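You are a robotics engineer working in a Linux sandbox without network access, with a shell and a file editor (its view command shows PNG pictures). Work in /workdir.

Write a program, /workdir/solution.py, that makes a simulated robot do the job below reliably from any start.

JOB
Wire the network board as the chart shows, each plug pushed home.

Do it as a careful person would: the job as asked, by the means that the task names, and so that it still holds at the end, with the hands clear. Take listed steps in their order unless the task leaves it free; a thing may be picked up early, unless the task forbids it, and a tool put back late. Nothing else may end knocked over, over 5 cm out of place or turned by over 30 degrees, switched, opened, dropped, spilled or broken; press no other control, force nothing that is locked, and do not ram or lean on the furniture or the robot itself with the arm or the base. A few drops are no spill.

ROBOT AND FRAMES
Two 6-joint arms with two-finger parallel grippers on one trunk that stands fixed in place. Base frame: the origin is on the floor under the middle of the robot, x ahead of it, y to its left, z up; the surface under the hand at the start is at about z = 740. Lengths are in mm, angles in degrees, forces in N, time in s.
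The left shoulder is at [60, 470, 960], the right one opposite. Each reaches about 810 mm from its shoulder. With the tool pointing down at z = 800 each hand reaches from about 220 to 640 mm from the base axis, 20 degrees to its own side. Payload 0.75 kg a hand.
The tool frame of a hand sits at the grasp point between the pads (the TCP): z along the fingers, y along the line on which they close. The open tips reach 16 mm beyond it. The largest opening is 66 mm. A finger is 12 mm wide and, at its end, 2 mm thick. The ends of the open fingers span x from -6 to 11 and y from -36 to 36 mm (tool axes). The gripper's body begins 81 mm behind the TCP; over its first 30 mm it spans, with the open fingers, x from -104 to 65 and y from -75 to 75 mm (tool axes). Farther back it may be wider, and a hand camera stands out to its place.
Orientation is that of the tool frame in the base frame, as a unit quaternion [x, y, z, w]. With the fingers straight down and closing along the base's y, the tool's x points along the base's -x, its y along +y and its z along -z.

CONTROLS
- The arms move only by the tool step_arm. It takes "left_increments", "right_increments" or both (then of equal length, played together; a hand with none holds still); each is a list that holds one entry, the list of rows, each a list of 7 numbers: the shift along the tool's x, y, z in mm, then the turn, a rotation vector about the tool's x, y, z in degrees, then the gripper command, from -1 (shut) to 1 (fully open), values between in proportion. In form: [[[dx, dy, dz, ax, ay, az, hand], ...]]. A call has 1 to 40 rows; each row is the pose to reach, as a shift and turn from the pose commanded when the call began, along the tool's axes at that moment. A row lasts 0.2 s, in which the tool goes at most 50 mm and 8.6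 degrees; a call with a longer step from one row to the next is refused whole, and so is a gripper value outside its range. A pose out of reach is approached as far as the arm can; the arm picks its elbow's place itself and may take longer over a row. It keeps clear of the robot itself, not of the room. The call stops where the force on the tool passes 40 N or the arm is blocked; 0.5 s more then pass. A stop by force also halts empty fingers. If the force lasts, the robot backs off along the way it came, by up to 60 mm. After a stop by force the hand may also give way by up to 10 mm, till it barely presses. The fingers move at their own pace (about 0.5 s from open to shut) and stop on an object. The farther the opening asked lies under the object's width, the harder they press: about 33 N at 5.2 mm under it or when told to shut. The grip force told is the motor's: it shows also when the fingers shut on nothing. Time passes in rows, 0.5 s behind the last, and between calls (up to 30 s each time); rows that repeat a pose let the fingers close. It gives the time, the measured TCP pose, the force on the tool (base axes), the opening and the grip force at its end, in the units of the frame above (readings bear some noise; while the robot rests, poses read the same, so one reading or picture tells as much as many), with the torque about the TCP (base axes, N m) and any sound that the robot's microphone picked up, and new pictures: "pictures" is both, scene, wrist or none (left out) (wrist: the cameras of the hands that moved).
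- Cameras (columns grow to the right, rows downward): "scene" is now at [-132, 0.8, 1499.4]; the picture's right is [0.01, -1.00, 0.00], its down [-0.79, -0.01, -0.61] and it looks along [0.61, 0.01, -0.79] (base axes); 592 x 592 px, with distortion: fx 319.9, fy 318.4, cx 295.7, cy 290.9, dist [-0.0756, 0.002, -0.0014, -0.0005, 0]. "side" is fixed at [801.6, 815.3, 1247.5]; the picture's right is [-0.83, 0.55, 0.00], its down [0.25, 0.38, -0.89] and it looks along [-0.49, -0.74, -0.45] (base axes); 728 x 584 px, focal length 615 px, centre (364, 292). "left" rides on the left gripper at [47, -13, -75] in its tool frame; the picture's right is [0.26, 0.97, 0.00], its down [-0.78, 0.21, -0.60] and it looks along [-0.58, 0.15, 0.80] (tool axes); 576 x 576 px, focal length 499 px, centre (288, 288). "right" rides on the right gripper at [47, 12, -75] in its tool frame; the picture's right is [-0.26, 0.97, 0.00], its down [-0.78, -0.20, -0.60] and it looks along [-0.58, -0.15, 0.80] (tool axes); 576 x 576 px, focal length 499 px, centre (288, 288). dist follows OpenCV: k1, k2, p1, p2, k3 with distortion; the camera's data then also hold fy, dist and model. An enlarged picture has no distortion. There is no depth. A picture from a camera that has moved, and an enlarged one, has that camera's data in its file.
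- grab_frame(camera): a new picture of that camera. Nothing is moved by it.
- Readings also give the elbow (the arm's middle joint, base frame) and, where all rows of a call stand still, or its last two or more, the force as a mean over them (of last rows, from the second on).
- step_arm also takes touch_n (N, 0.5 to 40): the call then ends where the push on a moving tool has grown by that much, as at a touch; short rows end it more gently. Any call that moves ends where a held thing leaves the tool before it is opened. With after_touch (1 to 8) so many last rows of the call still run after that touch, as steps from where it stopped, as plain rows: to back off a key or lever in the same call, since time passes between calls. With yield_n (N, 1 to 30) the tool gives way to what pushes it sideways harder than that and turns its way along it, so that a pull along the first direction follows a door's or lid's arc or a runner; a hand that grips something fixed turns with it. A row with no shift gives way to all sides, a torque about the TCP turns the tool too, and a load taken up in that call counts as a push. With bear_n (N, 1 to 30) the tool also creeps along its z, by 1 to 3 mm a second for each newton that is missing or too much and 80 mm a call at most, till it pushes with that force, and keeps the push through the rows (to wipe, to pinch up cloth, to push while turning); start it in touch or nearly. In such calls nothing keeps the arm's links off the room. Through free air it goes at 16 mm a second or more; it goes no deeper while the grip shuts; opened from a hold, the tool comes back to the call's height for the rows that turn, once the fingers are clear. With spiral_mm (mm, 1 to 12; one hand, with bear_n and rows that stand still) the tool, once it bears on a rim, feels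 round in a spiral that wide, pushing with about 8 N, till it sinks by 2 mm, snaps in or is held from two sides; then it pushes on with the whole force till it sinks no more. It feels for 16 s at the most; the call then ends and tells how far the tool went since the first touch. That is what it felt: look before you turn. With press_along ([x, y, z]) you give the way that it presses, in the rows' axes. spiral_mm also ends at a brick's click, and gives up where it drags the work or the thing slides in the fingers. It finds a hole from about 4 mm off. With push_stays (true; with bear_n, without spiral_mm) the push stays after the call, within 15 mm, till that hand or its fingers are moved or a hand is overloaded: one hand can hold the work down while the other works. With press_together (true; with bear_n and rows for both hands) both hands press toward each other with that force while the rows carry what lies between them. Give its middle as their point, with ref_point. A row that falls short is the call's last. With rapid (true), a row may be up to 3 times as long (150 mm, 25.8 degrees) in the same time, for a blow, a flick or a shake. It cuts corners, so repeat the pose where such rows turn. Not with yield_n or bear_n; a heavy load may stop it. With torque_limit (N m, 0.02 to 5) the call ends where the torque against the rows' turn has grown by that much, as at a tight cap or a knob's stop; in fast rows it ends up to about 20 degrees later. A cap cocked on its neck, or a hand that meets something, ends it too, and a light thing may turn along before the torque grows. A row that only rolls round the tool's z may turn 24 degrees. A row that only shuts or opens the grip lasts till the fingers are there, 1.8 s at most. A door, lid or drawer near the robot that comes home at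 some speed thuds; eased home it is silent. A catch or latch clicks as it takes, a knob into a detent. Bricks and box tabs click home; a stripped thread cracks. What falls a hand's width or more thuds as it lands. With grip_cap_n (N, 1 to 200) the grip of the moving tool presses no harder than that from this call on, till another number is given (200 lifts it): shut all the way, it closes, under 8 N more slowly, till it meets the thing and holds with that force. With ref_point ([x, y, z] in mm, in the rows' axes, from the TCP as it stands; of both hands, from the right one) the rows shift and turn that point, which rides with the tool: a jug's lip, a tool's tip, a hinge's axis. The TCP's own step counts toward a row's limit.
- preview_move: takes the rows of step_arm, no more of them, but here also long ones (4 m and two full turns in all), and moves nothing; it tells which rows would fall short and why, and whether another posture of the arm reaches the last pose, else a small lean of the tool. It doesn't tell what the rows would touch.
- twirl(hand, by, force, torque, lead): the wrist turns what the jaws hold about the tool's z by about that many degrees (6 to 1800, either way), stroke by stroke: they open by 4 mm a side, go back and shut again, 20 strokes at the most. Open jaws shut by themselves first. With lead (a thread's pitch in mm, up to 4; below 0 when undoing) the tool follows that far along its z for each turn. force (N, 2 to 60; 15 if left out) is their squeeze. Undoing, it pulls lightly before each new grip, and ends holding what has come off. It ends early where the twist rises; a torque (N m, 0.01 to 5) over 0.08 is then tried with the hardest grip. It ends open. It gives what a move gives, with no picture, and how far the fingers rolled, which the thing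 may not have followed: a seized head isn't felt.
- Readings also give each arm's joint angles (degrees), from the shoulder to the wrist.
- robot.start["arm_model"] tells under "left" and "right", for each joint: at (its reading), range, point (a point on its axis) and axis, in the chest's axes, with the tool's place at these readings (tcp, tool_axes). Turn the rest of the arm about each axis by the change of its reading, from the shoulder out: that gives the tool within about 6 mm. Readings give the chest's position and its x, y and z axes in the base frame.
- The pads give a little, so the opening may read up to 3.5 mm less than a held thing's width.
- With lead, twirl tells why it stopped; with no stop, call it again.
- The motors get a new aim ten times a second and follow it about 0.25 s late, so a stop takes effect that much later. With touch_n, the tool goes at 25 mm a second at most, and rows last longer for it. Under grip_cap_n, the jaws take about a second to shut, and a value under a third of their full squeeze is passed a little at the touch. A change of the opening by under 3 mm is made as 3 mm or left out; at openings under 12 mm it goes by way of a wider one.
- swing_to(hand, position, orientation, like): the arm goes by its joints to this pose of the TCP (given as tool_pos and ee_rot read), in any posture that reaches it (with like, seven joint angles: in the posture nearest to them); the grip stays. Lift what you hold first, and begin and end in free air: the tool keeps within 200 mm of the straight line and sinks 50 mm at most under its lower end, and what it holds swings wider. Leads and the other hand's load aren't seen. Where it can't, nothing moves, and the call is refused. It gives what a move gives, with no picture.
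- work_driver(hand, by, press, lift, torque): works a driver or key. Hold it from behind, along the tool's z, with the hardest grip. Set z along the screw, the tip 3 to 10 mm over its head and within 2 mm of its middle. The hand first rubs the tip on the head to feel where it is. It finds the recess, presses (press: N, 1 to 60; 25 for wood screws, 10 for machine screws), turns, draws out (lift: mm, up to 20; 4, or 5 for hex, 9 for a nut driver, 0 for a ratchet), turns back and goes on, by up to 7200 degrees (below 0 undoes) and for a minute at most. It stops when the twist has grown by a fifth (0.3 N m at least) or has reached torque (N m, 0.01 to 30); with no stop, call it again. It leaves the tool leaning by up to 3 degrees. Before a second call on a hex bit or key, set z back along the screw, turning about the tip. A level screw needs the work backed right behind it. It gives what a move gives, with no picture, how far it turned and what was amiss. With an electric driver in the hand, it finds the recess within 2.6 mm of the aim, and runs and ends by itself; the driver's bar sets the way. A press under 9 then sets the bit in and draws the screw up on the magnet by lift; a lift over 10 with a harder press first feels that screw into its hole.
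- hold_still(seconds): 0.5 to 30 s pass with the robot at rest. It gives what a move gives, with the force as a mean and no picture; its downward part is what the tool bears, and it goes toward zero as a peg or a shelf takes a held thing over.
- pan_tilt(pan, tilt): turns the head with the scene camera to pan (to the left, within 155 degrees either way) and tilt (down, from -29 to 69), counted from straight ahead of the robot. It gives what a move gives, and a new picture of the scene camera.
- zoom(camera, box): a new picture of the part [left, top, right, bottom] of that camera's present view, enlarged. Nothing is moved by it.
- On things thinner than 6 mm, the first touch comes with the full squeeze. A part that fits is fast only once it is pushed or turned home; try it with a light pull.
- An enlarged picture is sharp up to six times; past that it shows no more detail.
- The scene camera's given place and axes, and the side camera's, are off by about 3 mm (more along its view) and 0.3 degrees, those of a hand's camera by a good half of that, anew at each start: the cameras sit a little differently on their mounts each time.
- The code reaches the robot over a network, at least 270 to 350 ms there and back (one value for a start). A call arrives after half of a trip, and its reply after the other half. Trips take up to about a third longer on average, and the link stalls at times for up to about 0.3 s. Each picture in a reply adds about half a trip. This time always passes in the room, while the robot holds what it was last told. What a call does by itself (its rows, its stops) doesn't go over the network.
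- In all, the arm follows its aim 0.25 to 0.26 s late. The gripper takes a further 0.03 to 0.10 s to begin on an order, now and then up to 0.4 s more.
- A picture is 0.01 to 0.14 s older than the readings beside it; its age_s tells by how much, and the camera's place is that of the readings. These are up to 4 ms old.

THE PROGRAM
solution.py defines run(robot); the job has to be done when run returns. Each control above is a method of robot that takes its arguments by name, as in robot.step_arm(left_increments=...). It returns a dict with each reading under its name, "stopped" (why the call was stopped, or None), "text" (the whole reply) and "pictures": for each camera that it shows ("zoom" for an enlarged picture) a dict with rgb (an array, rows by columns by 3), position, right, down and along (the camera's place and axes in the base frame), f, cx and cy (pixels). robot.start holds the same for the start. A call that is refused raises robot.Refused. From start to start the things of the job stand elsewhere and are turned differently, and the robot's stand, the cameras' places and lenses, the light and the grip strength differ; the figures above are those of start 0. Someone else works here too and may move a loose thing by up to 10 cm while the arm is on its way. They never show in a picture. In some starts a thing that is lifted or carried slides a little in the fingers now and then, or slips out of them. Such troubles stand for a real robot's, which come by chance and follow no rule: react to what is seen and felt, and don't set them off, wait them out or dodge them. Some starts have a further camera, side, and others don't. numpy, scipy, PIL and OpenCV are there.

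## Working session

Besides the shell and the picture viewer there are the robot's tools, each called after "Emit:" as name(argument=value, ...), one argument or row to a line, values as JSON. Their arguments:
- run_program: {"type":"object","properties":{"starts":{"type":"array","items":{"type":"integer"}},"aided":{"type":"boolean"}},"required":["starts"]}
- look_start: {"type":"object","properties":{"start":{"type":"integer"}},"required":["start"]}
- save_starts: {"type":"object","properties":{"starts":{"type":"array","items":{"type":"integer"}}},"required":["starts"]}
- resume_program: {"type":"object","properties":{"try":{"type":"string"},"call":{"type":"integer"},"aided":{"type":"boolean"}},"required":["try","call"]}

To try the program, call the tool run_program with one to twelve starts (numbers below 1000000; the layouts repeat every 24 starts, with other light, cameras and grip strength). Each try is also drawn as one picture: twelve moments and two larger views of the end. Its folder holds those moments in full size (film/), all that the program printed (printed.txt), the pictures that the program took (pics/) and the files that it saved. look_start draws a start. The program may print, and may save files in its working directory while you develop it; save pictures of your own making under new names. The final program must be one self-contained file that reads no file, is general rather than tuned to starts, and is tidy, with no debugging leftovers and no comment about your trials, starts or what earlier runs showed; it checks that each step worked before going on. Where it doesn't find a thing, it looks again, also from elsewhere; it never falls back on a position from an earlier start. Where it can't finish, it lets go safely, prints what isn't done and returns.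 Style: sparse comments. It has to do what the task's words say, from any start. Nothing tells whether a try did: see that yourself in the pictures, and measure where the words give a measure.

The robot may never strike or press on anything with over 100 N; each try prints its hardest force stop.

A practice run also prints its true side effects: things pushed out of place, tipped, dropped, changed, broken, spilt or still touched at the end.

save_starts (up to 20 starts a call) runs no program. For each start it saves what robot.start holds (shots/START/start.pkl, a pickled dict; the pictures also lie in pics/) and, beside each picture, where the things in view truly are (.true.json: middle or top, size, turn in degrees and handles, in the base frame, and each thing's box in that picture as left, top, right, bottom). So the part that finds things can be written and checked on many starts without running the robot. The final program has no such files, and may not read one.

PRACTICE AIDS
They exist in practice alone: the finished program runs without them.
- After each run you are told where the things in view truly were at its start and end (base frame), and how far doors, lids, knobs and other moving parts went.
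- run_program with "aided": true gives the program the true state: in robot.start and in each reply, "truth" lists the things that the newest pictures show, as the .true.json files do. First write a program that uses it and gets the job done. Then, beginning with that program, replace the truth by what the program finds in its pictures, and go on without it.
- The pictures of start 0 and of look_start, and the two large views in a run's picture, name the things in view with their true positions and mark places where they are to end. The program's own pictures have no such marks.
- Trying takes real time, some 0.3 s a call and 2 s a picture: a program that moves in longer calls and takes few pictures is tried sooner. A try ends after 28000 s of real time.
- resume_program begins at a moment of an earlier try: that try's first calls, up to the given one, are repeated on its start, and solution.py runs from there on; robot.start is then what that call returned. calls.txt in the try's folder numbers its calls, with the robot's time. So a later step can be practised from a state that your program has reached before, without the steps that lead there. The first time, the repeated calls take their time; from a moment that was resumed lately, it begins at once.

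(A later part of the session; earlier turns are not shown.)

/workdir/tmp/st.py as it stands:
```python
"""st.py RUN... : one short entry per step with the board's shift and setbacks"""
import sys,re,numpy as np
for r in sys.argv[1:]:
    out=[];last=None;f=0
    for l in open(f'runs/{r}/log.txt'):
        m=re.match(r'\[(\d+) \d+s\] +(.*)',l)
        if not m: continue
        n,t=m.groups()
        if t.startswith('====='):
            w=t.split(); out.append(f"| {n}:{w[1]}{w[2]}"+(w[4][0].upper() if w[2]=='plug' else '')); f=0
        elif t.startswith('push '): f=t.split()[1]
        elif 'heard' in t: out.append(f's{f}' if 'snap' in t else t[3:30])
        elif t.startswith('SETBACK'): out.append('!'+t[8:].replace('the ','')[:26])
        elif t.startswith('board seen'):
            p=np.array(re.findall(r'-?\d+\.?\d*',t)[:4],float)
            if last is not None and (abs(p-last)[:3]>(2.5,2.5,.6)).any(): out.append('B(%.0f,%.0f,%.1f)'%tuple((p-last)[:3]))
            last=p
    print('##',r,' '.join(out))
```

Emit:
run_program(
  starts=[218,221,222,224,225,229,230,232,235,236,237,239],
)

```text
start 218: the program ran to its end; ended at 3039 s after 1457 calls; force stops 0; side effects: none; picture: runs/034_start218/film.png
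truly, at the start (base frame, mm): network board middle [578.0, 65.0, 815.0], turned -91.0 degrees; blue network lead middle [437.0, 257.0, 751.0]; network plug middle [413.0, 387.0, 747.0], turned 33.0 degrees; network plug middle [452.0, 389.0, 747.0], turned 28.0 degrees; yellow network lead middle [361.0, 227.0, 746.0]; network plug middle [334.0, 357.0, 747.0], turned 33.0 degrees; network plug middle [374.0, 360.0, 747.0], turned 22.0 degrees; green network lead middle [326.0, 174.0, 751.0]; network plug middle [253.0, 286.0, 748.0], turned 107.0 degrees; network plug middle [290.0, 301.0, 747.0], turned 37.0 degrees; black power lead middle [334.0, -280.0, 743.0]; power plug middle [323.0, -150.0, 745.0], turned -1.0 degrees; power plug middle [363.0, -151.0, 745.0], turned -1.0 degrees; black power lead middle [230.0, -295.0, 742.0]; power plug middle [233.0, -164.0, 745.0], turned -8.0 degrees; power plug middle [273.0, -170.0, 745.0], turned -8.0 degrees
truly, at the end (base frame, mm): network board middle [556.0, 36.0, 815.0], turned -88.0 degrees; blue network lead middle [351.0, 224.0, 755.0]; network plug middle [466.0, 282.0, 774.0], turned -86.0 degrees; network plug middle [469.0, 210.0, 774.0], turned 91.0 degrees; yellow network lead middle [409.0, -39.0, 759.0]; network plug middle [484.0, -139.0, 774.0], turned 92.0 degrees; network plug middle [472.0, 127.0, 774.0], turned 95.0 degrees; green network lead middle [418.0, -99.0, 758.0]; network plug middle [474.0, 85.0, 774.0], turned 95.0 degrees; network plug middle [488.0, -256.0, 774.0], turned 92.0 degrees; black power lead middle [351.0, 62.0, 754.0]; power plug middle [468.0, 168.0, 774.0], turned -84.0 degrees; power plug middle [478.0, -27.0, 774.0], turned -87.0 degrees; black power lead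 middle [369.0, 154.0, 759.0]; power plug middle [463.0, 325.0, 774.0], turned -86.0 degrees; power plug middle [476.0, 15.0, 774.0], turned -87.0 degrees
trying again: the lead has caught on something
trying again: the fingers missed the cable
trying again: the lead has caught on something
trying again: the lead has caught on something
trying again: the lead has caught on something
trying again: the lead has caught on something
trying again: a pose was out of reach
trying again: the fingers do not hold the plug's body
trying again: the fingers do not hold the plug's body
12 of 12 plugs are home

start 221: the program ran to its end; ended at 2426 s after 1175 calls; force stops 0; side effects: none; picture: runs/034_start221/film.png
truly, at the start (base frame, mm): network board middle [596.0, 49.0, 815.0], turned -92.0 degrees; blue network lead middle [482.0, 281.0, 751.0]; network plug middle [439.0, 405.0, 747.0], turned 42.0 degrees; network plug middle [478.0, 414.0, 747.0], turned 36.0 degrees; yellow network lead middle [360.0, 269.0, 750.0]; network plug middle [334.0, 399.0, 747.0], turned 32.0 degrees; network plug middle [373.0, 401.0, 747.0], turned 25.0 degrees; green network lead middle [271.0, 268.0, 751.0]; network plug middle [238.0, 396.0, 748.0], turned 37.0 degrees; network plug middle [277.0, 402.0, 747.0], turned 30.0 degrees; black power lead middle [337.0, -278.0, 744.0]; power plug middle [324.0, -148.0, 745.0], turned 0.0 degrees; power plug middle [364.0, -148.0, 745.0], turned 0.0 degrees; black power lead middle [278.0, -213.0, 743.0]; power plug middle [246.0, -86.0, 745.0], turned 8.0 degrees; power plug middle [285.0, -81.0, 745.0], turned 8.0 degrees
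truly, at the end (base frame, mm): network board middle [596.0, 49.0, 815.0], turned -92.0 degrees; blue network lead middle [406.0, 286.0, 756.0]; network plug middle [521.0, 228.0, 774.0], turned -93.0 degrees; network plug middle [524.0, 301.0, 774.0], turned -91.0 degrees; yellow network lead middle [451.0, -13.0, 758.0]; network plug middle [511.0, -121.0, 774.0], turned -90.0 degrees; network plug middle [520.0, 145.0, 774.0], turned 91.0 degrees; green network lead middle [481.0, -81.0, 759.0]; network plug middle [518.0, 103.0, 774.0], turned 91.0 degrees; network plug middle [509.0, -238.0, 774.0], turned 89.0 degrees; black power lead middle [394.0, 88.0, 755.0]; power plug middle [519.0, 187.0, 774.0], turned -87.0 degrees; power plug middle [514.0, -9.0, 774.0], turned 18.0 degrees; black power lead middle [417.0, 180.0, 767.0]; power plug middle [524.0, 344.0, 774.0], turned -91.0 degrees; power plug middle [515.0, 33.0, 774.0], turned 89.0 degrees
trying again: the other hand missed the plug's nose
12 of 12 plugs are home

start 222: the program ran to its end; ended at 2705 s after 1287 calls; force stops 0; side effects: none; picture: runs/034_start222/film.png
truly, at the start (base frame, mm): network board middle [560.0, -21.0, 815.0], turned -89.0 degrees; blue network lead middle [455.0, 275.0, 744.0]; network plug middle [418.0, 402.0, 747.0], turned 43.0 degrees; network plug middle [457.0, 409.0, 747.0], turned 46.0 degrees; yellow network lead middle [311.0, 142.0, 752.0]; network plug middle [328.0, 272.0, 748.0], turned -11.0 degrees; network plug middle [366.0, 264.0, 747.0], turned 9.0 degrees; green network lead middle [328.0, 266.0, 745.0]; network plug middle [265.0, 384.0, 747.0], turned 11.0 degrees; network plug middle [303.0, 398.0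, 747.0], turned 45.0 degrees; black power lead middle [337.0, -278.0, 743.0]; power plug middle [323.0, -148.0, 745.0], turned 0.0 degrees; power plug middle [363.0, -148.0, 745.0], turned 0.0 degrees; black power lead middle [242.0, -284.0, 743.0]; power plug middle [250.0, -154.0, 745.0], turned -10.0 degrees; power plug middle [289.0, -160.0, 745.0], turned -10.0 degrees
truly, at the end (base frame, mm): network board middle [556.0, -22.0, 815.0], turned -88.0 degrees; blue network lead middle [355.0, 164.0, 767.0]; network plug middle [468.0, 225.0, 774.0], turned 92.0 degrees; network plug middle [470.0, 152.0, 774.0], turned 93.0 degrees; yellow network lead middle [402.0, -88.0, 766.0]; network plug middle [482.0, -197.0, 774.0], turned -87.0 degrees; network plug middle [473.0, 69.0, 774.0], turned 94.0 degrees; green network lead middle [410.0, -141.0, 770.0]; network plug middle [474.0, 27.0, 774.0], turned 94.0 degrees; network plug middle [486.0, -313.0, 774.0], turned -90.0 degrees; black power lead middle [352.0, 14.0, 761.0]; power plug middle [470.0, 111.0, 774.0], turned -86.0 degrees; power plug middle [477.0, -85.0, 774.0], turned -89.0 degrees; black power lead middle [366.0, 105.0, 773.0]; power plug middle [465.0, 267.0, 774.0], turned -87.0 degrees; power plug middle [476.0, -43.0, 774.0], turned -90.0 degrees
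trying again: the lead has caught on something
trying again: the lead has caught on something
trying again: the lead has caught on something
trying again: the lead has caught on something
trying again: the lead has caught on something
trying again: the lead has caught on something
trying again: the fingers missed the cable
trying again: the fingers do not hold the plug's body
12 of 12 plugs are home

start 224: the program ran to its end; ended at 2681 s after 1297 calls; force stops 0; side effects: none; picture: runs/034_start224/film.png
truly, at the start (base frame, mm): network board middle [575.0, 40.0, 815.0], turned -94.0 degrees; blue network lead middle [470.0, 261.0, 744.0]; network plug middle [407.0, 378.0, 747.0], turned 57.0 degrees; network plug middle [445.0, 392.0, 747.0], turned 57.0 degrees; yellow network lead middle [344.0, 126.0, 750.0]; network plug middle [334.0, 258.0, 748.0], turned 25.0 degrees; network plug middle [374.0, 255.0, 747.0], turned 21.0 degrees; green network lead middle [270.0, 252.0, 751.0]; network plug middle [247.0, 382.0, 748.0], turned 33.0 degrees; network plug middle [287.0, 384.0, 747.0], turned 26.0 degrees; black power lead middle [330.0, -268.0, 743.0]; power plug middle [322.0, -137.0, 745.0], turned -3.0 degrees; power plug middle [362.0, -139.0, 745.0], turned -3.0 degrees; black power lead middle [246.0, -261.0, 743.0]; power plug middle [242.0, -131.0, 745.0], turned -4.0 degrees; power plug middle [282.0, -134.0, 745.0], turned -4.0 degrees
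truly, at the end (base frame, mm): network board middle [575.0, 40.0, 815.0], turned -94.0 degrees; blue network lead middle [411.0, 212.0, 761.0]; network plug middle [515.0, 294.0, 774.0], turned -92.0 degrees; network plug middle [509.0, 223.0, 774.0], turned -97.0 degrees; yellow network lead middle [449.0, -3.0, 776.0]; network plug middle [483.0, -126.0, 774.0], turned -94.0 degrees; network plug middle [503.0, 140.0, 774.0], turned 88.0 degrees; green network lead middle [461.0, -85.0, 757.0]; network plug middle [500.0, 98.0, 774.0], turned 88.0 degrees; network plug middle [474.0, -242.0, 774.0], turned 86.0 degrees; black power lead middle [376.0, 88.0, 754.0]; power plug middle [504.0, 181.0, 774.0], turned -92.0 degrees; power plug middle [490.0, -14.0, 774.0], turned -92.0 degrees; black power lead middle [401.0, 184.0, 757.0]; power plug middle [517.0, 338.0, 774.0], turned -92.0 degrees; power plug middle [492.0, 28.0, 774.0], turned 76.0 degrees
trying again: the lead has caught on something
12 of 12 plugs are home

start 225: the program ran to its end; ended at 2263 s after 1096 calls; force stops 0; side effects: none; picture: runs/034_start225/film.png
truly, at the start (base frame, mm): network board middle [578.0, 52.0, 815.0], turned -86.0 degrees; blue network lead middle [412.0, 252.0, 751.0]; network plug middle [403.0, 384.0, 747.0], turned 26.0 degrees; network plug middle [443.0, 382.0, 747.0], turned 22.0 degrees; yellow network lead middle [355.0, 244.0, 745.0]; network plug middle [331.0, 375.0, 747.0], turned -26.0 degrees; network plug middle [371.0, 377.0, 747.0], turned 23.0 degrees; green network lead middle [294.0, 272.0, 749.0]; network plug middle [245.0, 395.0, 748.0], turned 44.0 degrees; network plug middle [284.0, 405.0, 747.0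], turned 36.0 degrees; black power lead middle [338.0, -278.0, 744.0]; power plug middle [324.0, -148.0, 745.0], turned 0.0 degrees; power plug middle [364.0, -148.0, 745.0], turned 0.0 degrees; black power lead middle [268.0, -256.0, 743.0]; power plug middle [237.0, -129.0, 745.0], turned 8.0 degrees; power plug middle [277.0, -124.0, 745.0], turned 8.0 degrees
truly, at the end (base frame, mm): network board middle [579.0, 52.0, 815.0], turned -86.0 degrees; blue network lead middle [365.0, 227.0, 755.0]; network plug middle [480.0, 294.0, 774.0], turned -83.0 degrees; network plug middle [485.0, 223.0, 774.0], turned 93.0 degrees; yellow network lead middle [454.0, -44.0, 757.0]; network plug middle [512.0, -126.0, 774.0], turned 95.0 degrees; network plug middle [491.0, 140.0, 774.0], turned 97.0 degrees; green network lead middle [477.0, -99.0, 766.0]; network plug middle [495.0, 99.0, 774.0], turned -86.0 degrees; network plug middle [522.0, -242.0, 774.0], turned -86.0 degrees; black power lead middle [374.0, 71.0, 754.0]; power plug middle [488.0, 181.0, 774.0], turned -83.0 degrees; power plug middle [503.0, -14.0, 774.0], turned -75.0 degrees; black power lead middle [383.0, 174.0, 760.0]; power plug middle [476.0, 338.0, 774.0], turned -85.0 degrees; power plug middle [498.0, 28.0, 774.0], turned 71.0 degrees
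12 of 12 plugs are home

start 229: the program ran to its end; ended at 2217 s after 1052 calls; force stops 0; side effects: none; picture: runs/034_start229/film.png
truly, at the start (base frame, mm): network board middle [571.0, -55.0, 815.0], turned -96.0 degrees; blue network lead middle [437.0, 241.0, 751.0]; network plug middle [418.0, 371.0, 747.0], turned 31.0 degrees; network plug middle [458.0, 373.0, 747.0], turned 26.0 degrees; yellow network lead middle [350.0, 210.0, 750.0]; network plug middle [327.0, 341.0, 748.0], turned 31.0 degrees; network plug middle [367.0, 342.0, 747.0], turned 23.0 degrees; green network lead middle [270.0, 165.0, 751.0]; network plug middle [236.0, 293.0, 748.0], turned 38.0 degrees; network plug middle [275.0, 298.0, 747.0], turned 30.0 degrees; black power lead middle [337.0, -278.0, 743.0]; power plug middle [323.0, -148.0, 745.0], turned 0.0 degrees; power plug middle [363.0, -148.0, 745.0], turned 0.0 degrees; black power lead middle [249.0, -311.0, 743.0]; power plug middle [233.0, -181.0, 745.0], turned 1.0 degrees; power plug middle [273.0, -180.0, 745.0], turned 1.0 degrees
truly, at the end (base frame, mm): network board middle [571.0, -55.0, 815.0], turned -96.0 degrees; blue network lead middle [402.0, 157.0, 757.0]; network plug middle [515.0, 201.0, 774.0], turned -93.0 degrees; network plug middle [509.0, 129.0, 774.0], turned 84.0 degrees; yellow network lead middle [377.0, -77.0, 758.0]; network plug middle [475.0, -218.0, 774.0], turned 82.0 degrees; network plug middle [501.0, 46.0, 774.0], turned 87.0 degrees; green network lead middle [416.0, -172.0, 759.0]; network plug middle [497.0, 5.0, 774.0], turned 87.0 degrees; network plug middle [464.0, -335.0, 774.0], turned 85.0 degrees; black power lead middle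 [378.0, -30.0, 753.0]; power plug middle [503.0, 88.0, 774.0], turned -92.0 degrees; power plug middle [484.0, -107.0, 774.0], turned -95.0 degrees; black power lead middle [400.0, 95.0, 763.0]; power plug middle [518.0, 244.0, 774.0], turned -95.0 degrees; power plug middle [488.0, -65.0, 774.0], turned -97.0 degrees
12 of 12 plugs are home

start 230: the program ran to its end; ended at 2459 s after 1164 calls; force stops 0; side effects: none; picture: runs/034_start230/film.png
truly, at the start (base frame, mm): network board middle [599.0, 21.0, 815.0], turned -90.0 degrees; blue network lead middle [450.0, 276.0, 751.0]; network plug middle [408.0, 401.0, 747.0], turned 41.0 degrees; network plug middle [447.0, 409.0, 747.0], turned 35.0 degrees; yellow network lead middle [348.0, 240.0, 750.0]; network plug middle [333.0, 372.0, 747.0], turned 26.0 degrees; network plug middle [373.0, 371.0, 747.0], turned 20.0 degrees; green network lead middle [322.0, 141.0, 752.0]; network plug middle [261.0, 257.0, 747.0], turned 52.0 degrees; network plug middle [298.0, 273.0, 747.0], turned 44.0 degrees; black power lead middle [393.0, -158.0, 743.0]; power plug middle [429.0, -31.0, 745.0], turned -24.0 degrees; power plug middle [466.0, -48.0, 745.0], turned -24.0 degrees; black power lead middle [319.0, -258.0, 745.0]; power plug middle [274.0, -136.0, 745.0], turned 14.0 degrees; power plug middle [313.0, -126.0, 745.0], turned 14.0 degrees
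truly, at the end (base frame, mm): network board middle [599.0, 21.0, 815.0], turned -90.0 degrees; blue network lead middle [416.0, 210.0, 755.0]; network plug middle [521.0, 271.0, 774.0], turned -88.0 degrees; network plug middle [520.0, 199.0, 774.0], turned 89.0 degrees; yellow network lead middle [459.0, -40.0, 760.0]; network plug middle [518.0, -151.0, 774.0], turned -88.0 degrees; network plug middle [520.0, 116.0, 774.0], turned 92.0 degrees; green network lead middle [467.0, -99.0, 769.0]; network plug middle [520.0, 74.0, 774.0], turned -88.0 degrees; network plug middle [518.0, -267.0, 774.0], turned 89.0 degrees; black power lead middle [422.0, -89.0, 759.0]; power plug middle [516.0, -194.0, 773.0], turned -69.0 degrees; power plug middle [517.0, -80.0, 774.0], turned 91.0 degrees; black power lead middle [417.0, 164.0, 764.0]; power plug middle [520.0, 314.0, 774.0], turned -89.0 degrees; power plug middle [518.0, 4.0, 774.0], turned 90.0 degrees
trying again: a pose was out of reach
trying again: a pose was out of reach
trying again: the fingers missed the cable
12 of 12 plugs are home

start 232: the program ran to its end; ended at 2233 s after 1049 calls; force stops 0; side effects: none; picture: runs/034_start232/film.png
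truly, at the start (base frame, mm): network board middle [574.0, -10.0, 815.0], turned -95.0 degrees; blue network lead middle [467.0, 249.0, 751.0]; network plug middle [452.0, 381.0, 747.0], turned 29.0 degrees; network plug middle [492.0, 381.0, 747.0], turned 24.0 degrees; yellow network lead middle [388.0, 250.0, 751.0]; network plug middle [337.0, 372.0, 747.0], turned 45.0 degrees; network plug middle [376.0, 383.0, 747.0], turned 37.0 degrees; green network lead middle [280.0, 227.0, 751.0]; network plug middle [246.0, 355.0, 748.0], turned 38.0 degrees; network plug middle [286.0, 361.0, 747.0], turned 30.0 degrees; black power lead middle [340.0, -278.0, 743.0]; power plug middle [324.0, -148.0, 745.0], turned 0.0 degrees; power plug middle [365.0, -148.0, 745.0], turned 1.0 degrees; black power lead middle [252.0, -245.0, 743.0]; power plug middle [235.0, -116.0, 745.0], turned 2.0 degrees; power plug middle [275.0, -115.0, 745.0], turned 2.0 degrees
truly, at the end (base frame, mm): network board middle [574.0, -10.0, 815.0], turned -95.0 degrees; blue network lead middle [408.0, 187.0, 755.0]; network plug middle [516.0, 245.0, 774.0], turned -93.0 degrees; network plug middle [510.0, 174.0, 774.0], turned 84.0 degrees; yellow network lead middle [381.0, -34.0, 760.0]; network plug middle [480.0, -174.0, 774.0], turned 83.0 degrees; network plug middle [503.0, 91.0, 774.0], turned 88.0 degrees; green network lead middle [421.0, -129.0, 760.0]; network plug middle [500.0, 49.0, 774.0], turned 87.0 degrees; network plug middle [471.0, -291.0, 774.0], turned 86.0 degrees; black power lead middle [377.0, 23.0, 754.0]; power plug middle [505.0, 132.0, 774.0], turned -89.0 degrees; power plug middle [489.0, -63.0, 774.0], turned -92.0 degrees; black power lead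 middle [402.0, 137.0, 764.0]; power plug middle [517.0, 289.0, 774.0], turned -94.0 degrees; black power lead middle [365.0, -166.0, 754.0]
12 of 12 plugs are home

start 235: the program ran to its end; ended at 2436 s after 1208 calls; force stops 0; side effects: none; picture: runs/034_start235/film.png
truly, at the start (base frame, mm): network board middle [579.0, -26.0, 815.0], turned -96.0 degrees; blue network lead middle [408.0, 243.0, 751.0]; network plug middle [407.0, 375.0, 747.0], turned 23.0 degrees; network plug middle [446.0, 371.0, 747.0], turned 18.0 degrees; yellow network lead middle [342.0, 207.0, 752.0]; network plug middle [331.0, 338.0, 747.0], turned 29.0 degrees; network plug middle [370.0, 338.0, 747.0], turned 22.0 degrees; green network lead middle [275.0, 216.0, 751.0]; network plug middle [240.0, 343.0, 748.0], turned 38.0 degrees; network plug middle [280.0, 349.0, 747.0], turned 31.0 degrees; black power lead middle [339.0, -278.0, 744.0]; power plug middle [323.0, -148.0, 745.0], turned 0.0 degrees; power plug middle [363.0, -148.0, 745.0], turned 0.0 degrees; black power lead middle [249.0, -291.0, 743.0]; power plug middle [250.0, -160.0, 745.0], turned -7.0 degrees; power plug middle [290.0, -165.0, 745.0], turned -6.0 degrees
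truly, at the end (base frame, mm): network board middle [579.0, -26.0, 815.0], turned -96.0 degrees; blue network lead middle [404.0, 188.0, 757.0]; network plug middle [525.0, 230.0, 774.0], turned -94.0 degrees; network plug middle [517.0, 158.0, 774.0], turned 84.0 degrees; yellow network lead middle [410.0, -37.0, 763.0]; network plug middle [483.0, -189.0, 774.0], turned 82.0 degrees; network plug middle [509.0, 77.0, 774.0], turned 84.0 degrees; green network lead middle [439.0, -145.0, 762.0]; network plug middle [505.0, 34.0, 774.0], turned 87.0 degrees; network plug middle [471.0, -306.0, 774.0], turned 85.0 degrees; black power lead middle [443.0, 73.0, 773.0]; power plug middle [487.0, -119.0, 774.0], turned -97.0 degrees; power plug middle [527.0, 273.0, 774.0], turned -93.0 degrees; black power lead middle [384.0, 45.0, 757.0]; power plug middle [512.0, 117.0, 774.0], turned -94.0 degrees; power plug middle [492.0, -77.0, 774.0], turned -95.0 degrees
trying again: the lead has caught on something
trying again: the plug does not lie as it was seen
trying again: the plug is not where it was seen
trying again: the plug does not lie as it was seen
12 of 12 plugs are home

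start 236: the program ran to its end; ended at 2386 s after 1130 calls; force stops 0; side effects: none; picture: runs/034_start236/film.png
truly, at the start (base frame, mm): network board middle [575.0, 44.0, 815.0], turned -87.0 degrees; blue network lead middle [411.0, 264.0, 751.0]; network plug middle [407.0, 396.0, 747.0], turned 24.0 degrees; network plug middle [446.0, 392.0, 747.0], turned 19.0 degrees; yellow network lead middle [343.0, 263.0, 751.0]; network plug middle [332.0, 396.0, 747.0], turned 28.0 degrees; network plug middle [372.0, 393.0, 747.0], turned 14.0 degrees; green network lead middle [318.0, 188.0, 752.0]; network plug middle [246.0, 298.0, 747.0], turned 56.0 degrees; network plug middle [282.0, 317.0, 747.0], turned 41.0 degrees; black power lead middle [332.0, -258.0, 743.0]; power plug middle [324.0, -127.0, 745.0], turned -2.0 degrees; power plug middle [363.0, -129.0, 745.0], turned -2.0 degrees; black power lead middle [236.0, -177.0, 743.0]; power plug middle [251.0, -47.0, 745.0], turned -13.0 degrees; power plug middle [290.0, -56.0, 745.0], turned -12.0 degrees
truly, at the end (base frame, mm): network board middle [575.0, 44.0, 815.0], turned -87.0 degrees; blue network lead middle [369.0, 223.0, 755.0]; network plug middle [481.0, 288.0, 774.0], turned -84.0 degrees; network plug middle [486.0, 216.0, 774.0], turned 92.0 degrees; yellow network lead middle [391.0, -13.0, 758.0]; network plug middle [506.0, -132.0, 774.0], turned 93.0 degrees; network plug middle [490.0, 133.0, 774.0], turned 96.0 degrees; green network lead middle [456.0, -94.0, 771.0]; network plug middle [493.0, 91.0, 774.0], turned -84.0 degrees; network plug middle [512.0, -249.0, 774.0], turned -89.0 degrees; black power lead middle [370.0, 66.0, 756.0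]; power plug middle [486.0, 175.0, 774.0], turned -82.0 degrees; power plug middle [498.0, -21.0, 774.0], turned -87.0 degrees; black power lead middle [383.0, 169.0, 764.0]; power plug middle [478.0, 331.0, 774.0], turned -86.0 degrees; power plug middle [494.0, 21.0, 774.0], turned -62.0 degrees
trying again: the plug does not lie as it was seen
trying again: the plug does not lie as it was seen
12 of 12 plugs are home

start 237: the program ran to its end; ended at 2285 s after 1010 calls; force stops 0; side effects: none; picture: runs/034_start237/film.png
truly, at the start (base frame, mm): network board middle [551.0, -82.0, 815.0], turned -91.0 degrees; blue network lead middle [427.0, 202.0, 751.0]; network plug middle [397.0, 331.0, 747.0], turned 36.0 degrees; network plug middle [436.0, 336.0, 747.0], turned 30.0 degrees; yellow network lead middle [279.0, 154.0, 750.0]; network plug middle [279.0, 286.0, 748.0], turned 22.0 degrees; network plug middle [318.0, 282.0, 747.0], turned 16.0 degrees; green network lead middle [227.0, 133.0, 750.0]; network plug middle [189.0, 260.0, 748.0], turned 39.0 degrees; network plug middle [228.0, 267.0, 747.0], turned 33.0 degrees; black power lead middle [287.0, -328.0, 743.0]; power plug middle [275.0, -198.0, 745.0], turned 1.0 degrees; power plug middle [314.0, -198.0, 745.0], turned 0.0 degrees; black power lead middle [231.0, -255.0, 743.0]; power plug middle [186.0, -133.0, 745.0], turned 15.0 degrees; power plug middle [224.0, -123.0, 745.0], turned 15.0 degrees
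truly, at the end (base frame, mm): network board middle [551.0, -82.0, 815.0], turned -91.0 degrees; blue network lead middle [404.0, 117.0, 757.0]; network plug middle [477.0, 170.0, 774.0], turned -91.0 degrees; network plug middle [474.0, 97.0, 774.0], turned 87.0 degrees; yellow network lead middle [416.0, -110.0, 752.0]; network plug middle [467.0, -253.0, 774.0], turned -89.0 degrees; network plug middle [474.0, 14.0, 774.0], turned 90.0 degrees; green network lead middle [416.0, -198.0, 761.0]; network plug middle [472.0, -28.0, 774.0], turned 91.0 degrees; network plug middle [465.0, -369.0, 774.0], turned 86.0 degrees; black power lead middle [404.0, -57.0, 773.0]; power plug middle [473.0, 55.0, 774.0], turned -86.0 degrees; power plug middle [468.0, -140.0, 774.0], turned -88.0 degrees; black power lead middle [373.0, 46.0, 757.0]; power plug middle [477.0, 212.0, 774.0], turned -90.0 degrees; power plug middle [469.0, -98.0, 774.0], turned -92.0 degrees
12 of 12 plugs are home

start 239: the program ran to its end; ended at 2298 s after 1098 calls; force stops 0; side effects: none; picture: runs/034_start239/film.png
truly, at the start (base frame, mm): network board middle [583.0, -32.0, 815.0], turned -89.0 degrees; blue network lead middle [405.0, 259.0, 751.0]; network plug middle [431.0, 388.0, 747.0], turned 11.0 degrees; network plug middle [469.0, 376.0, 747.0], turned 6.0 degrees; yellow network lead middle [338.0, 273.0, 751.0]; network plug middle [342.0, 405.0, 747.0], turned 20.0 degrees; network plug middle [382.0, 399.0, 747.0], turned 14.0 degrees; green network lead middle [232.0, 240.0, 751.0]; network plug middle [252.0, 371.0, 748.0], turned 14.0 degrees; network plug middle [291.0, 360.0, 747.0], turned 7.0 degrees; black power lead middle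 [339.0, -278.0, 743.0]; power plug middle [323.0, -148.0, 745.0], turned 0.0 degrees; power plug middle [364.0, -148.0, 745.0], turned 0.0 degrees; black power lead middle [335.0, -319.0, 744.0]; power plug middle [253.0, -218.0, 745.0], turned 34.0 degrees; power plug middle [286.0, -196.0, 745.0], turned 34.0 degrees
truly, at the end (base frame, mm): network board middle [583.0, -32.0, 815.0], turned -89.0 degrees; blue network lead middle [373.0, 175.0, 763.0]; network plug middle [499.0, 216.0, 774.0], turned -88.0 degrees; network plug middle [500.0, 144.0, 774.0], turned 91.0 degrees; yellow network lead middle [393.0, -86.0, 762.0]; network plug middle [507.0, -205.0, 774.0], turned 89.0 degrees; network plug middle [502.0, 61.0, 774.0], turned 93.0 degrees; green network lead middle [432.0, -151.0, 766.0]; network plug middle [503.0, 19.0, 774.0], turned 93.0 degrees; network plug middle [509.0, -322.0, 774.0], turned 89.0 degrees; black power lead middle [380.0, 4.0, 753.0]; power plug middle [499.0, 102.0, 774.0], turned -87.0 degrees; power plug middle [503.0, -94.0, 774.0], turned 89.0 degrees; black power lead middle [398.0, 94.0, 764.0]; power plug middle [497.0, 259.0, 774.0], turned -89.0 degrees; power plug middle [502.0, -52.0, 774.0], turned -91.0 degrees
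12 of 12 plugs are home
```

```bash
cd /workdir; for r in runs/034_*; do echo $r $(grep -c "heard: pop" $r/log.txt) pops $(grep -c thud $r/log.txt) thuds $(grep -c "heard:.*snap" $r/log.txt) snaps $(grep -c " shed " $r/log.txt) sheds $(grep -c strain $r/log.txt) strains; done; grep -h "strain" runs/034_*/log.txt | head -30; python tmp/st.py 034_start218 034_start222
```

```text
runs/034_start218 0 pops 0 thuds 12 snaps 0 sheds 4 strains
runs/034_start221 0 pops 0 thuds 12 snaps 0 sheds 0 strains
runs/034_start222 0 pops 0 thuds 12 snaps 0 sheds 3 strains
runs/034_start224 0 pops 0 thuds 12 snaps 0 sheds 0 strains
runs/034_start225 0 pops 0 thuds 12 snaps 0 sheds 2 strains
runs/034_start229 0 pops 0 thuds 12 snaps 0 sheds 1 strains
runs/034_start230 0 pops 0 thuds 12 snaps 0 sheds 6 strains
runs/034_start232 0 pops 0 thuds 12 snaps 0 sheds 0 strains
runs/034_start235 0 pops 0 thuds 12 snaps 0 sheds 0 strains
runs/034_start236 0 pops 0 thuds 12 snaps 0 sheds 0 strains
runs/034_start237 0 pops 0 thuds 12 snaps 0 sheds 1 strains
runs/034_start239 0 pops 0 thuds 12 snaps 0 sheds 1 strains
[150 382s] strain -0.9 [ 2.7  2.8 -6.2] 4.59
[722 1611s] strain -0.5 [ 4.7  4.8 -2.2] 11.19
[757 1671s] strain -2.81 [ 6.   5.9 -2.9] 7.74
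[913 1980s] strain -2.1 [ 2.7  3.  -5.8] 4.77
[470 1065s] strain -2.4 [ 2.  -3.  -5.7] 3.25
[738 1648s] strain -2.7 [ 1.6  2.1 -5.6] 4.26
[739 1650s] strain -1.8 [ 2.9  3.  -5.9] 3.64
[497 1094s] strain -2.7 [ 1.6 -2.7 -5.6] 4.64
[498 1096s] strain -1.5 [ 2.8 -1.6 -6. ] 2.76
[349 796s] strain -0.6 [ 2.7  2.6 -6.3] 4.31
[861 1895s] strain -0.22 [ 4.1  9.  -3.7] 8.52
[862 1896s] strain -0.84 [ 1.8  3.3 -3.7] 12.41
[863 1897s] strain -1.19 [ 1.9  3.5 -4.4] 11.56
[865 1900s] strain -1.67 [ 2.8  6.2 -3.5] 9.73
[866 1901s] strain -2.35 [ 2.2  5.  -3.5] 10.13
[967 2088s] strain -2.91 [ 5.3  9.9 -3.1] 5.37
[351 880s] strain -2.4 [ 3.   2.2 -5.7] 4.22
[349 810s] strain -2.1 [ 2.2  1.6 -5.8] 4.1
## 034_start218 | 17:10tow | 58:10plugR s14 | 111:5plugL s12 | 207:4plugL s12 | 301:9tow | 350:9plugR !lead has caught on somethi | 394:4look | 407:9drag !fingers missed cable | 420:9tow !lead has caught on somethi | 461:4look | 474:11plugR s12 | 537:9drag !lead has caught on somethi B(-14,-20,2.2) | 576:9drag !lead has caught on somethi B(-5,-10,1.0) | 616:9drag !lead has caught on somethi B(-3,-3,0.4) | 648:4look | 661:9drag | 697:9pull !a pose was out of reach | 708:9plugR !fingers do not hold plug's | 746:9plugR !fingers do not hold plug's | 780:9plugR s14 | 875:2plugL s14 | 973:1plugL s16 | 1071:7plugR s12 | 1128:3tow | 1175:3plugL s8 | 1221:6plugR s8 | 1280:0look | 1293:0tow | 1340:0plugL s12 | 1393:8plugR s12
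## 034_start222 | 17:10tow | 63:10plugR s12 | 109:5plugL s12 | 209:4plugL s12 | 300:9tow | 344:9plugR s12 | 436:11plugR s14 | 530:2plugL !lead has caught on somethi | 555:2drag !lead has caught on somethi | 581:2drag !lead has caught on somethi | 607:2drag !lead has caught on somethi | 634:2drag !lead has caught on somethi !lead has caught on somethi | 671:2drag !fingers missed cable | 684:2plugL s12 | 796:1plugL s14 | 848:3tow | 893:3plugL s8 | 944:7plugR !fingers do not hold plug's | 973:7pull | 1021:7plugR s8 | 1075:6plugR s8 | 1132:0tow | 1174:0plugL s12 | 1228:8plugR s8
```

```bash
cd /workdir; python tmp/st.py 034_start235; grep -E "survey|=====|SETBACK" runs/034_start235/log.txt | cut -c1-220 | tail -32; ls runs/034_start235 | grep -v sv
```

```text
## 034_start235 | 17:10tow | 63:10plugR s14 | 113:5plugL s12 | 213:11tow | 259:11plugR s14 | 320:4plugL s12 | 412:9tow | 457:9plugR s12 | 553:2plugL s12 | 649:1plugL s12 | 699:7plugR s12 | 755:3tow | 805:3plugL s8 | 860:6plugR s8 | 927:0tow !lead has caught on somethi | 968:0drag | 1017:0tow | 1069:0plugL s12 | 1123:8tow !plug does not lie as it wa | 1132:8plugR !plug is not where it was s | 1140:8tow !plug does not lie as it wa | 1149:8plugR s12
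[553 1182s] ===== 2 plug in left 130.0 0 [452. 388.  85.] [2, 1, 'left', 30, 0]
[649 1372s] survey [2, 4, 5, 9, 10, 11] [] blu c8 #2 394,356,90 | bla c2 250,-157,85 290,-161,85 | bla c14 324,-146,90 457,-495,-35 | bla c12 #10 360,-166,85
[649 1372s] ===== 1 plug in left -6.69 0 [394. 368.  90.] [1, 2, 'left', 30, 0]
[699 1481s] survey [1, 2, 4, 5, 9, 10, 11] [] bla c0 250,-157,85 290,-162,85 | bla c13 324,-145,90 459,-496,-35 | bla c14 #10 361,-162,85
[699 1481s] ===== 7 plug in right 190.0 0 [ 291. -150.   85.] [7, 3, 'right', 30, 0]
[755 1602s] survey [1, 2, 4, 5, 7, 9, 10, 11] [] bla c28 #7 235,-138,115 | bla c14 324,-146,90 458,-495,-35 | bla c18 #10 361,-162,85
[755 1602s] ===== 3 tow -7.5 0 [ 230. -127.  115.] ['right', 30, 8, 0, 'left']
[805 1679s] survey [1, 2, 4, 5, 7, 9, 10, 11] [] bla c16 #7 284,153,95 | bla c13 324,-146,90 458,-495,-35 | bla c16 #10 361,-163,85
[805 1679s] ===== 3 plug in left -8.0 0 [283. 165.  95.] [3, 7, 'left', 30, 0]
[860 1787s] survey [1, 2, 3, 4, 5, 7, 9, 10, 11] [] bla c12 323,-144,90 458,-495,-35 | bla c12 #10 360,-166,85
[860 1787s] ===== 6 plug in right 210.0 0 [ 468. -502.  -35.] [6, 0, 'right', 30, 0]
[927 1910s] survey [1, 2, 3, 4, 5, 6, 7, 9, 10, 11] [] bla c23 #10 321,-211,75 | bla c52 #6 326,-143,90
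[927 1910s] ===== 0 tow -8.0 0 [ 326. -131.   90.] ['right', 30, 0, 0, 'left']
[942 1945s] SETBACK the lead has caught on something
[968 1982s] survey [1, 2, 3, 4, 5, 6, 7, 9, 10, 11] [] bla c58 #6 324,-142,90 | bla c66 #10 369,-118,110
[968 1982s] ===== 0 drag -14.0 0 [ 324. -130.   90.] ['left']
[1017 2055s] survey [1, 2, 3, 4, 5, 6, 7, 9, 10, 11] [] bla c54 #10 328,68,0 | bla c66 #6 426,-123,45
[1017 2055s] ===== 0 tow -6.44 1 [ 434. -115.   45.] ['right', 20, 0, 0, 'left']
[1069 2130s] survey [1, 2, 3, 4, 5, 6, 7, 9, 10, 11] [] bla c23 #6 276,125,80 | bla c58 #10 329,67,5
[1069 2130s] ===== 0 plug in left -7.5 0 [278. 136.  80.] [0, 6, 'left', 30, 8]
[1123 2241s] survey [0, 1, 2, 3, 4, 5, 6, 7, 9, 10, 11] [] bla c46 #10 304,74,-135
[1123 2241s] ===== 8 tow 250.1 0 [ 296.   66. -135.] ['left', 30, 0, 0, 'right']
[1125 2258s] SETBACK the plug does not lie as it was seen
[1132 2270s] survey [0, 1, 2, 3, 4, 5, 6, 7, 9, 10, 11] [] bla c44 #10 302,69,95
[1132 2270s] ===== 8 plug in right 250.05 0 [301.  81.  95.] [8, 10, 'right', 30, 0]
[1133 2283s] SETBACK the plug is not where it was seen
[1140 2292s] survey [0, 1, 2, 3, 4, 5, 6, 7, 9, 10, 11] [] bla c50 #10 316,87,-145
[1140 2292s] ===== 8 tow 250.0 1 [ 306.   80. -145.] ['left', 30, 0, 0, 'right']
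[1142 2309s] SETBACK the plug does not lie as it was seen
[1149 2321s] survey [0, 1, 2, 3, 4, 5, 6, 7, 9, 10, 11] [] bla c33 #10 323,92,40
[1149 2321s] ===== 8 plug in right 250.0 1 [332. 100.  40.] [8, 10, 'right', 30, 0]
[1208 2434s] survey [0, 1, 2, 3, 4, 5, 6, 7, 8, 9, 10, 11] [] 
calls.txt
film
film.png
log.pkl
log.txt
notes.pkl
pics
printed.txt
solution.py
```

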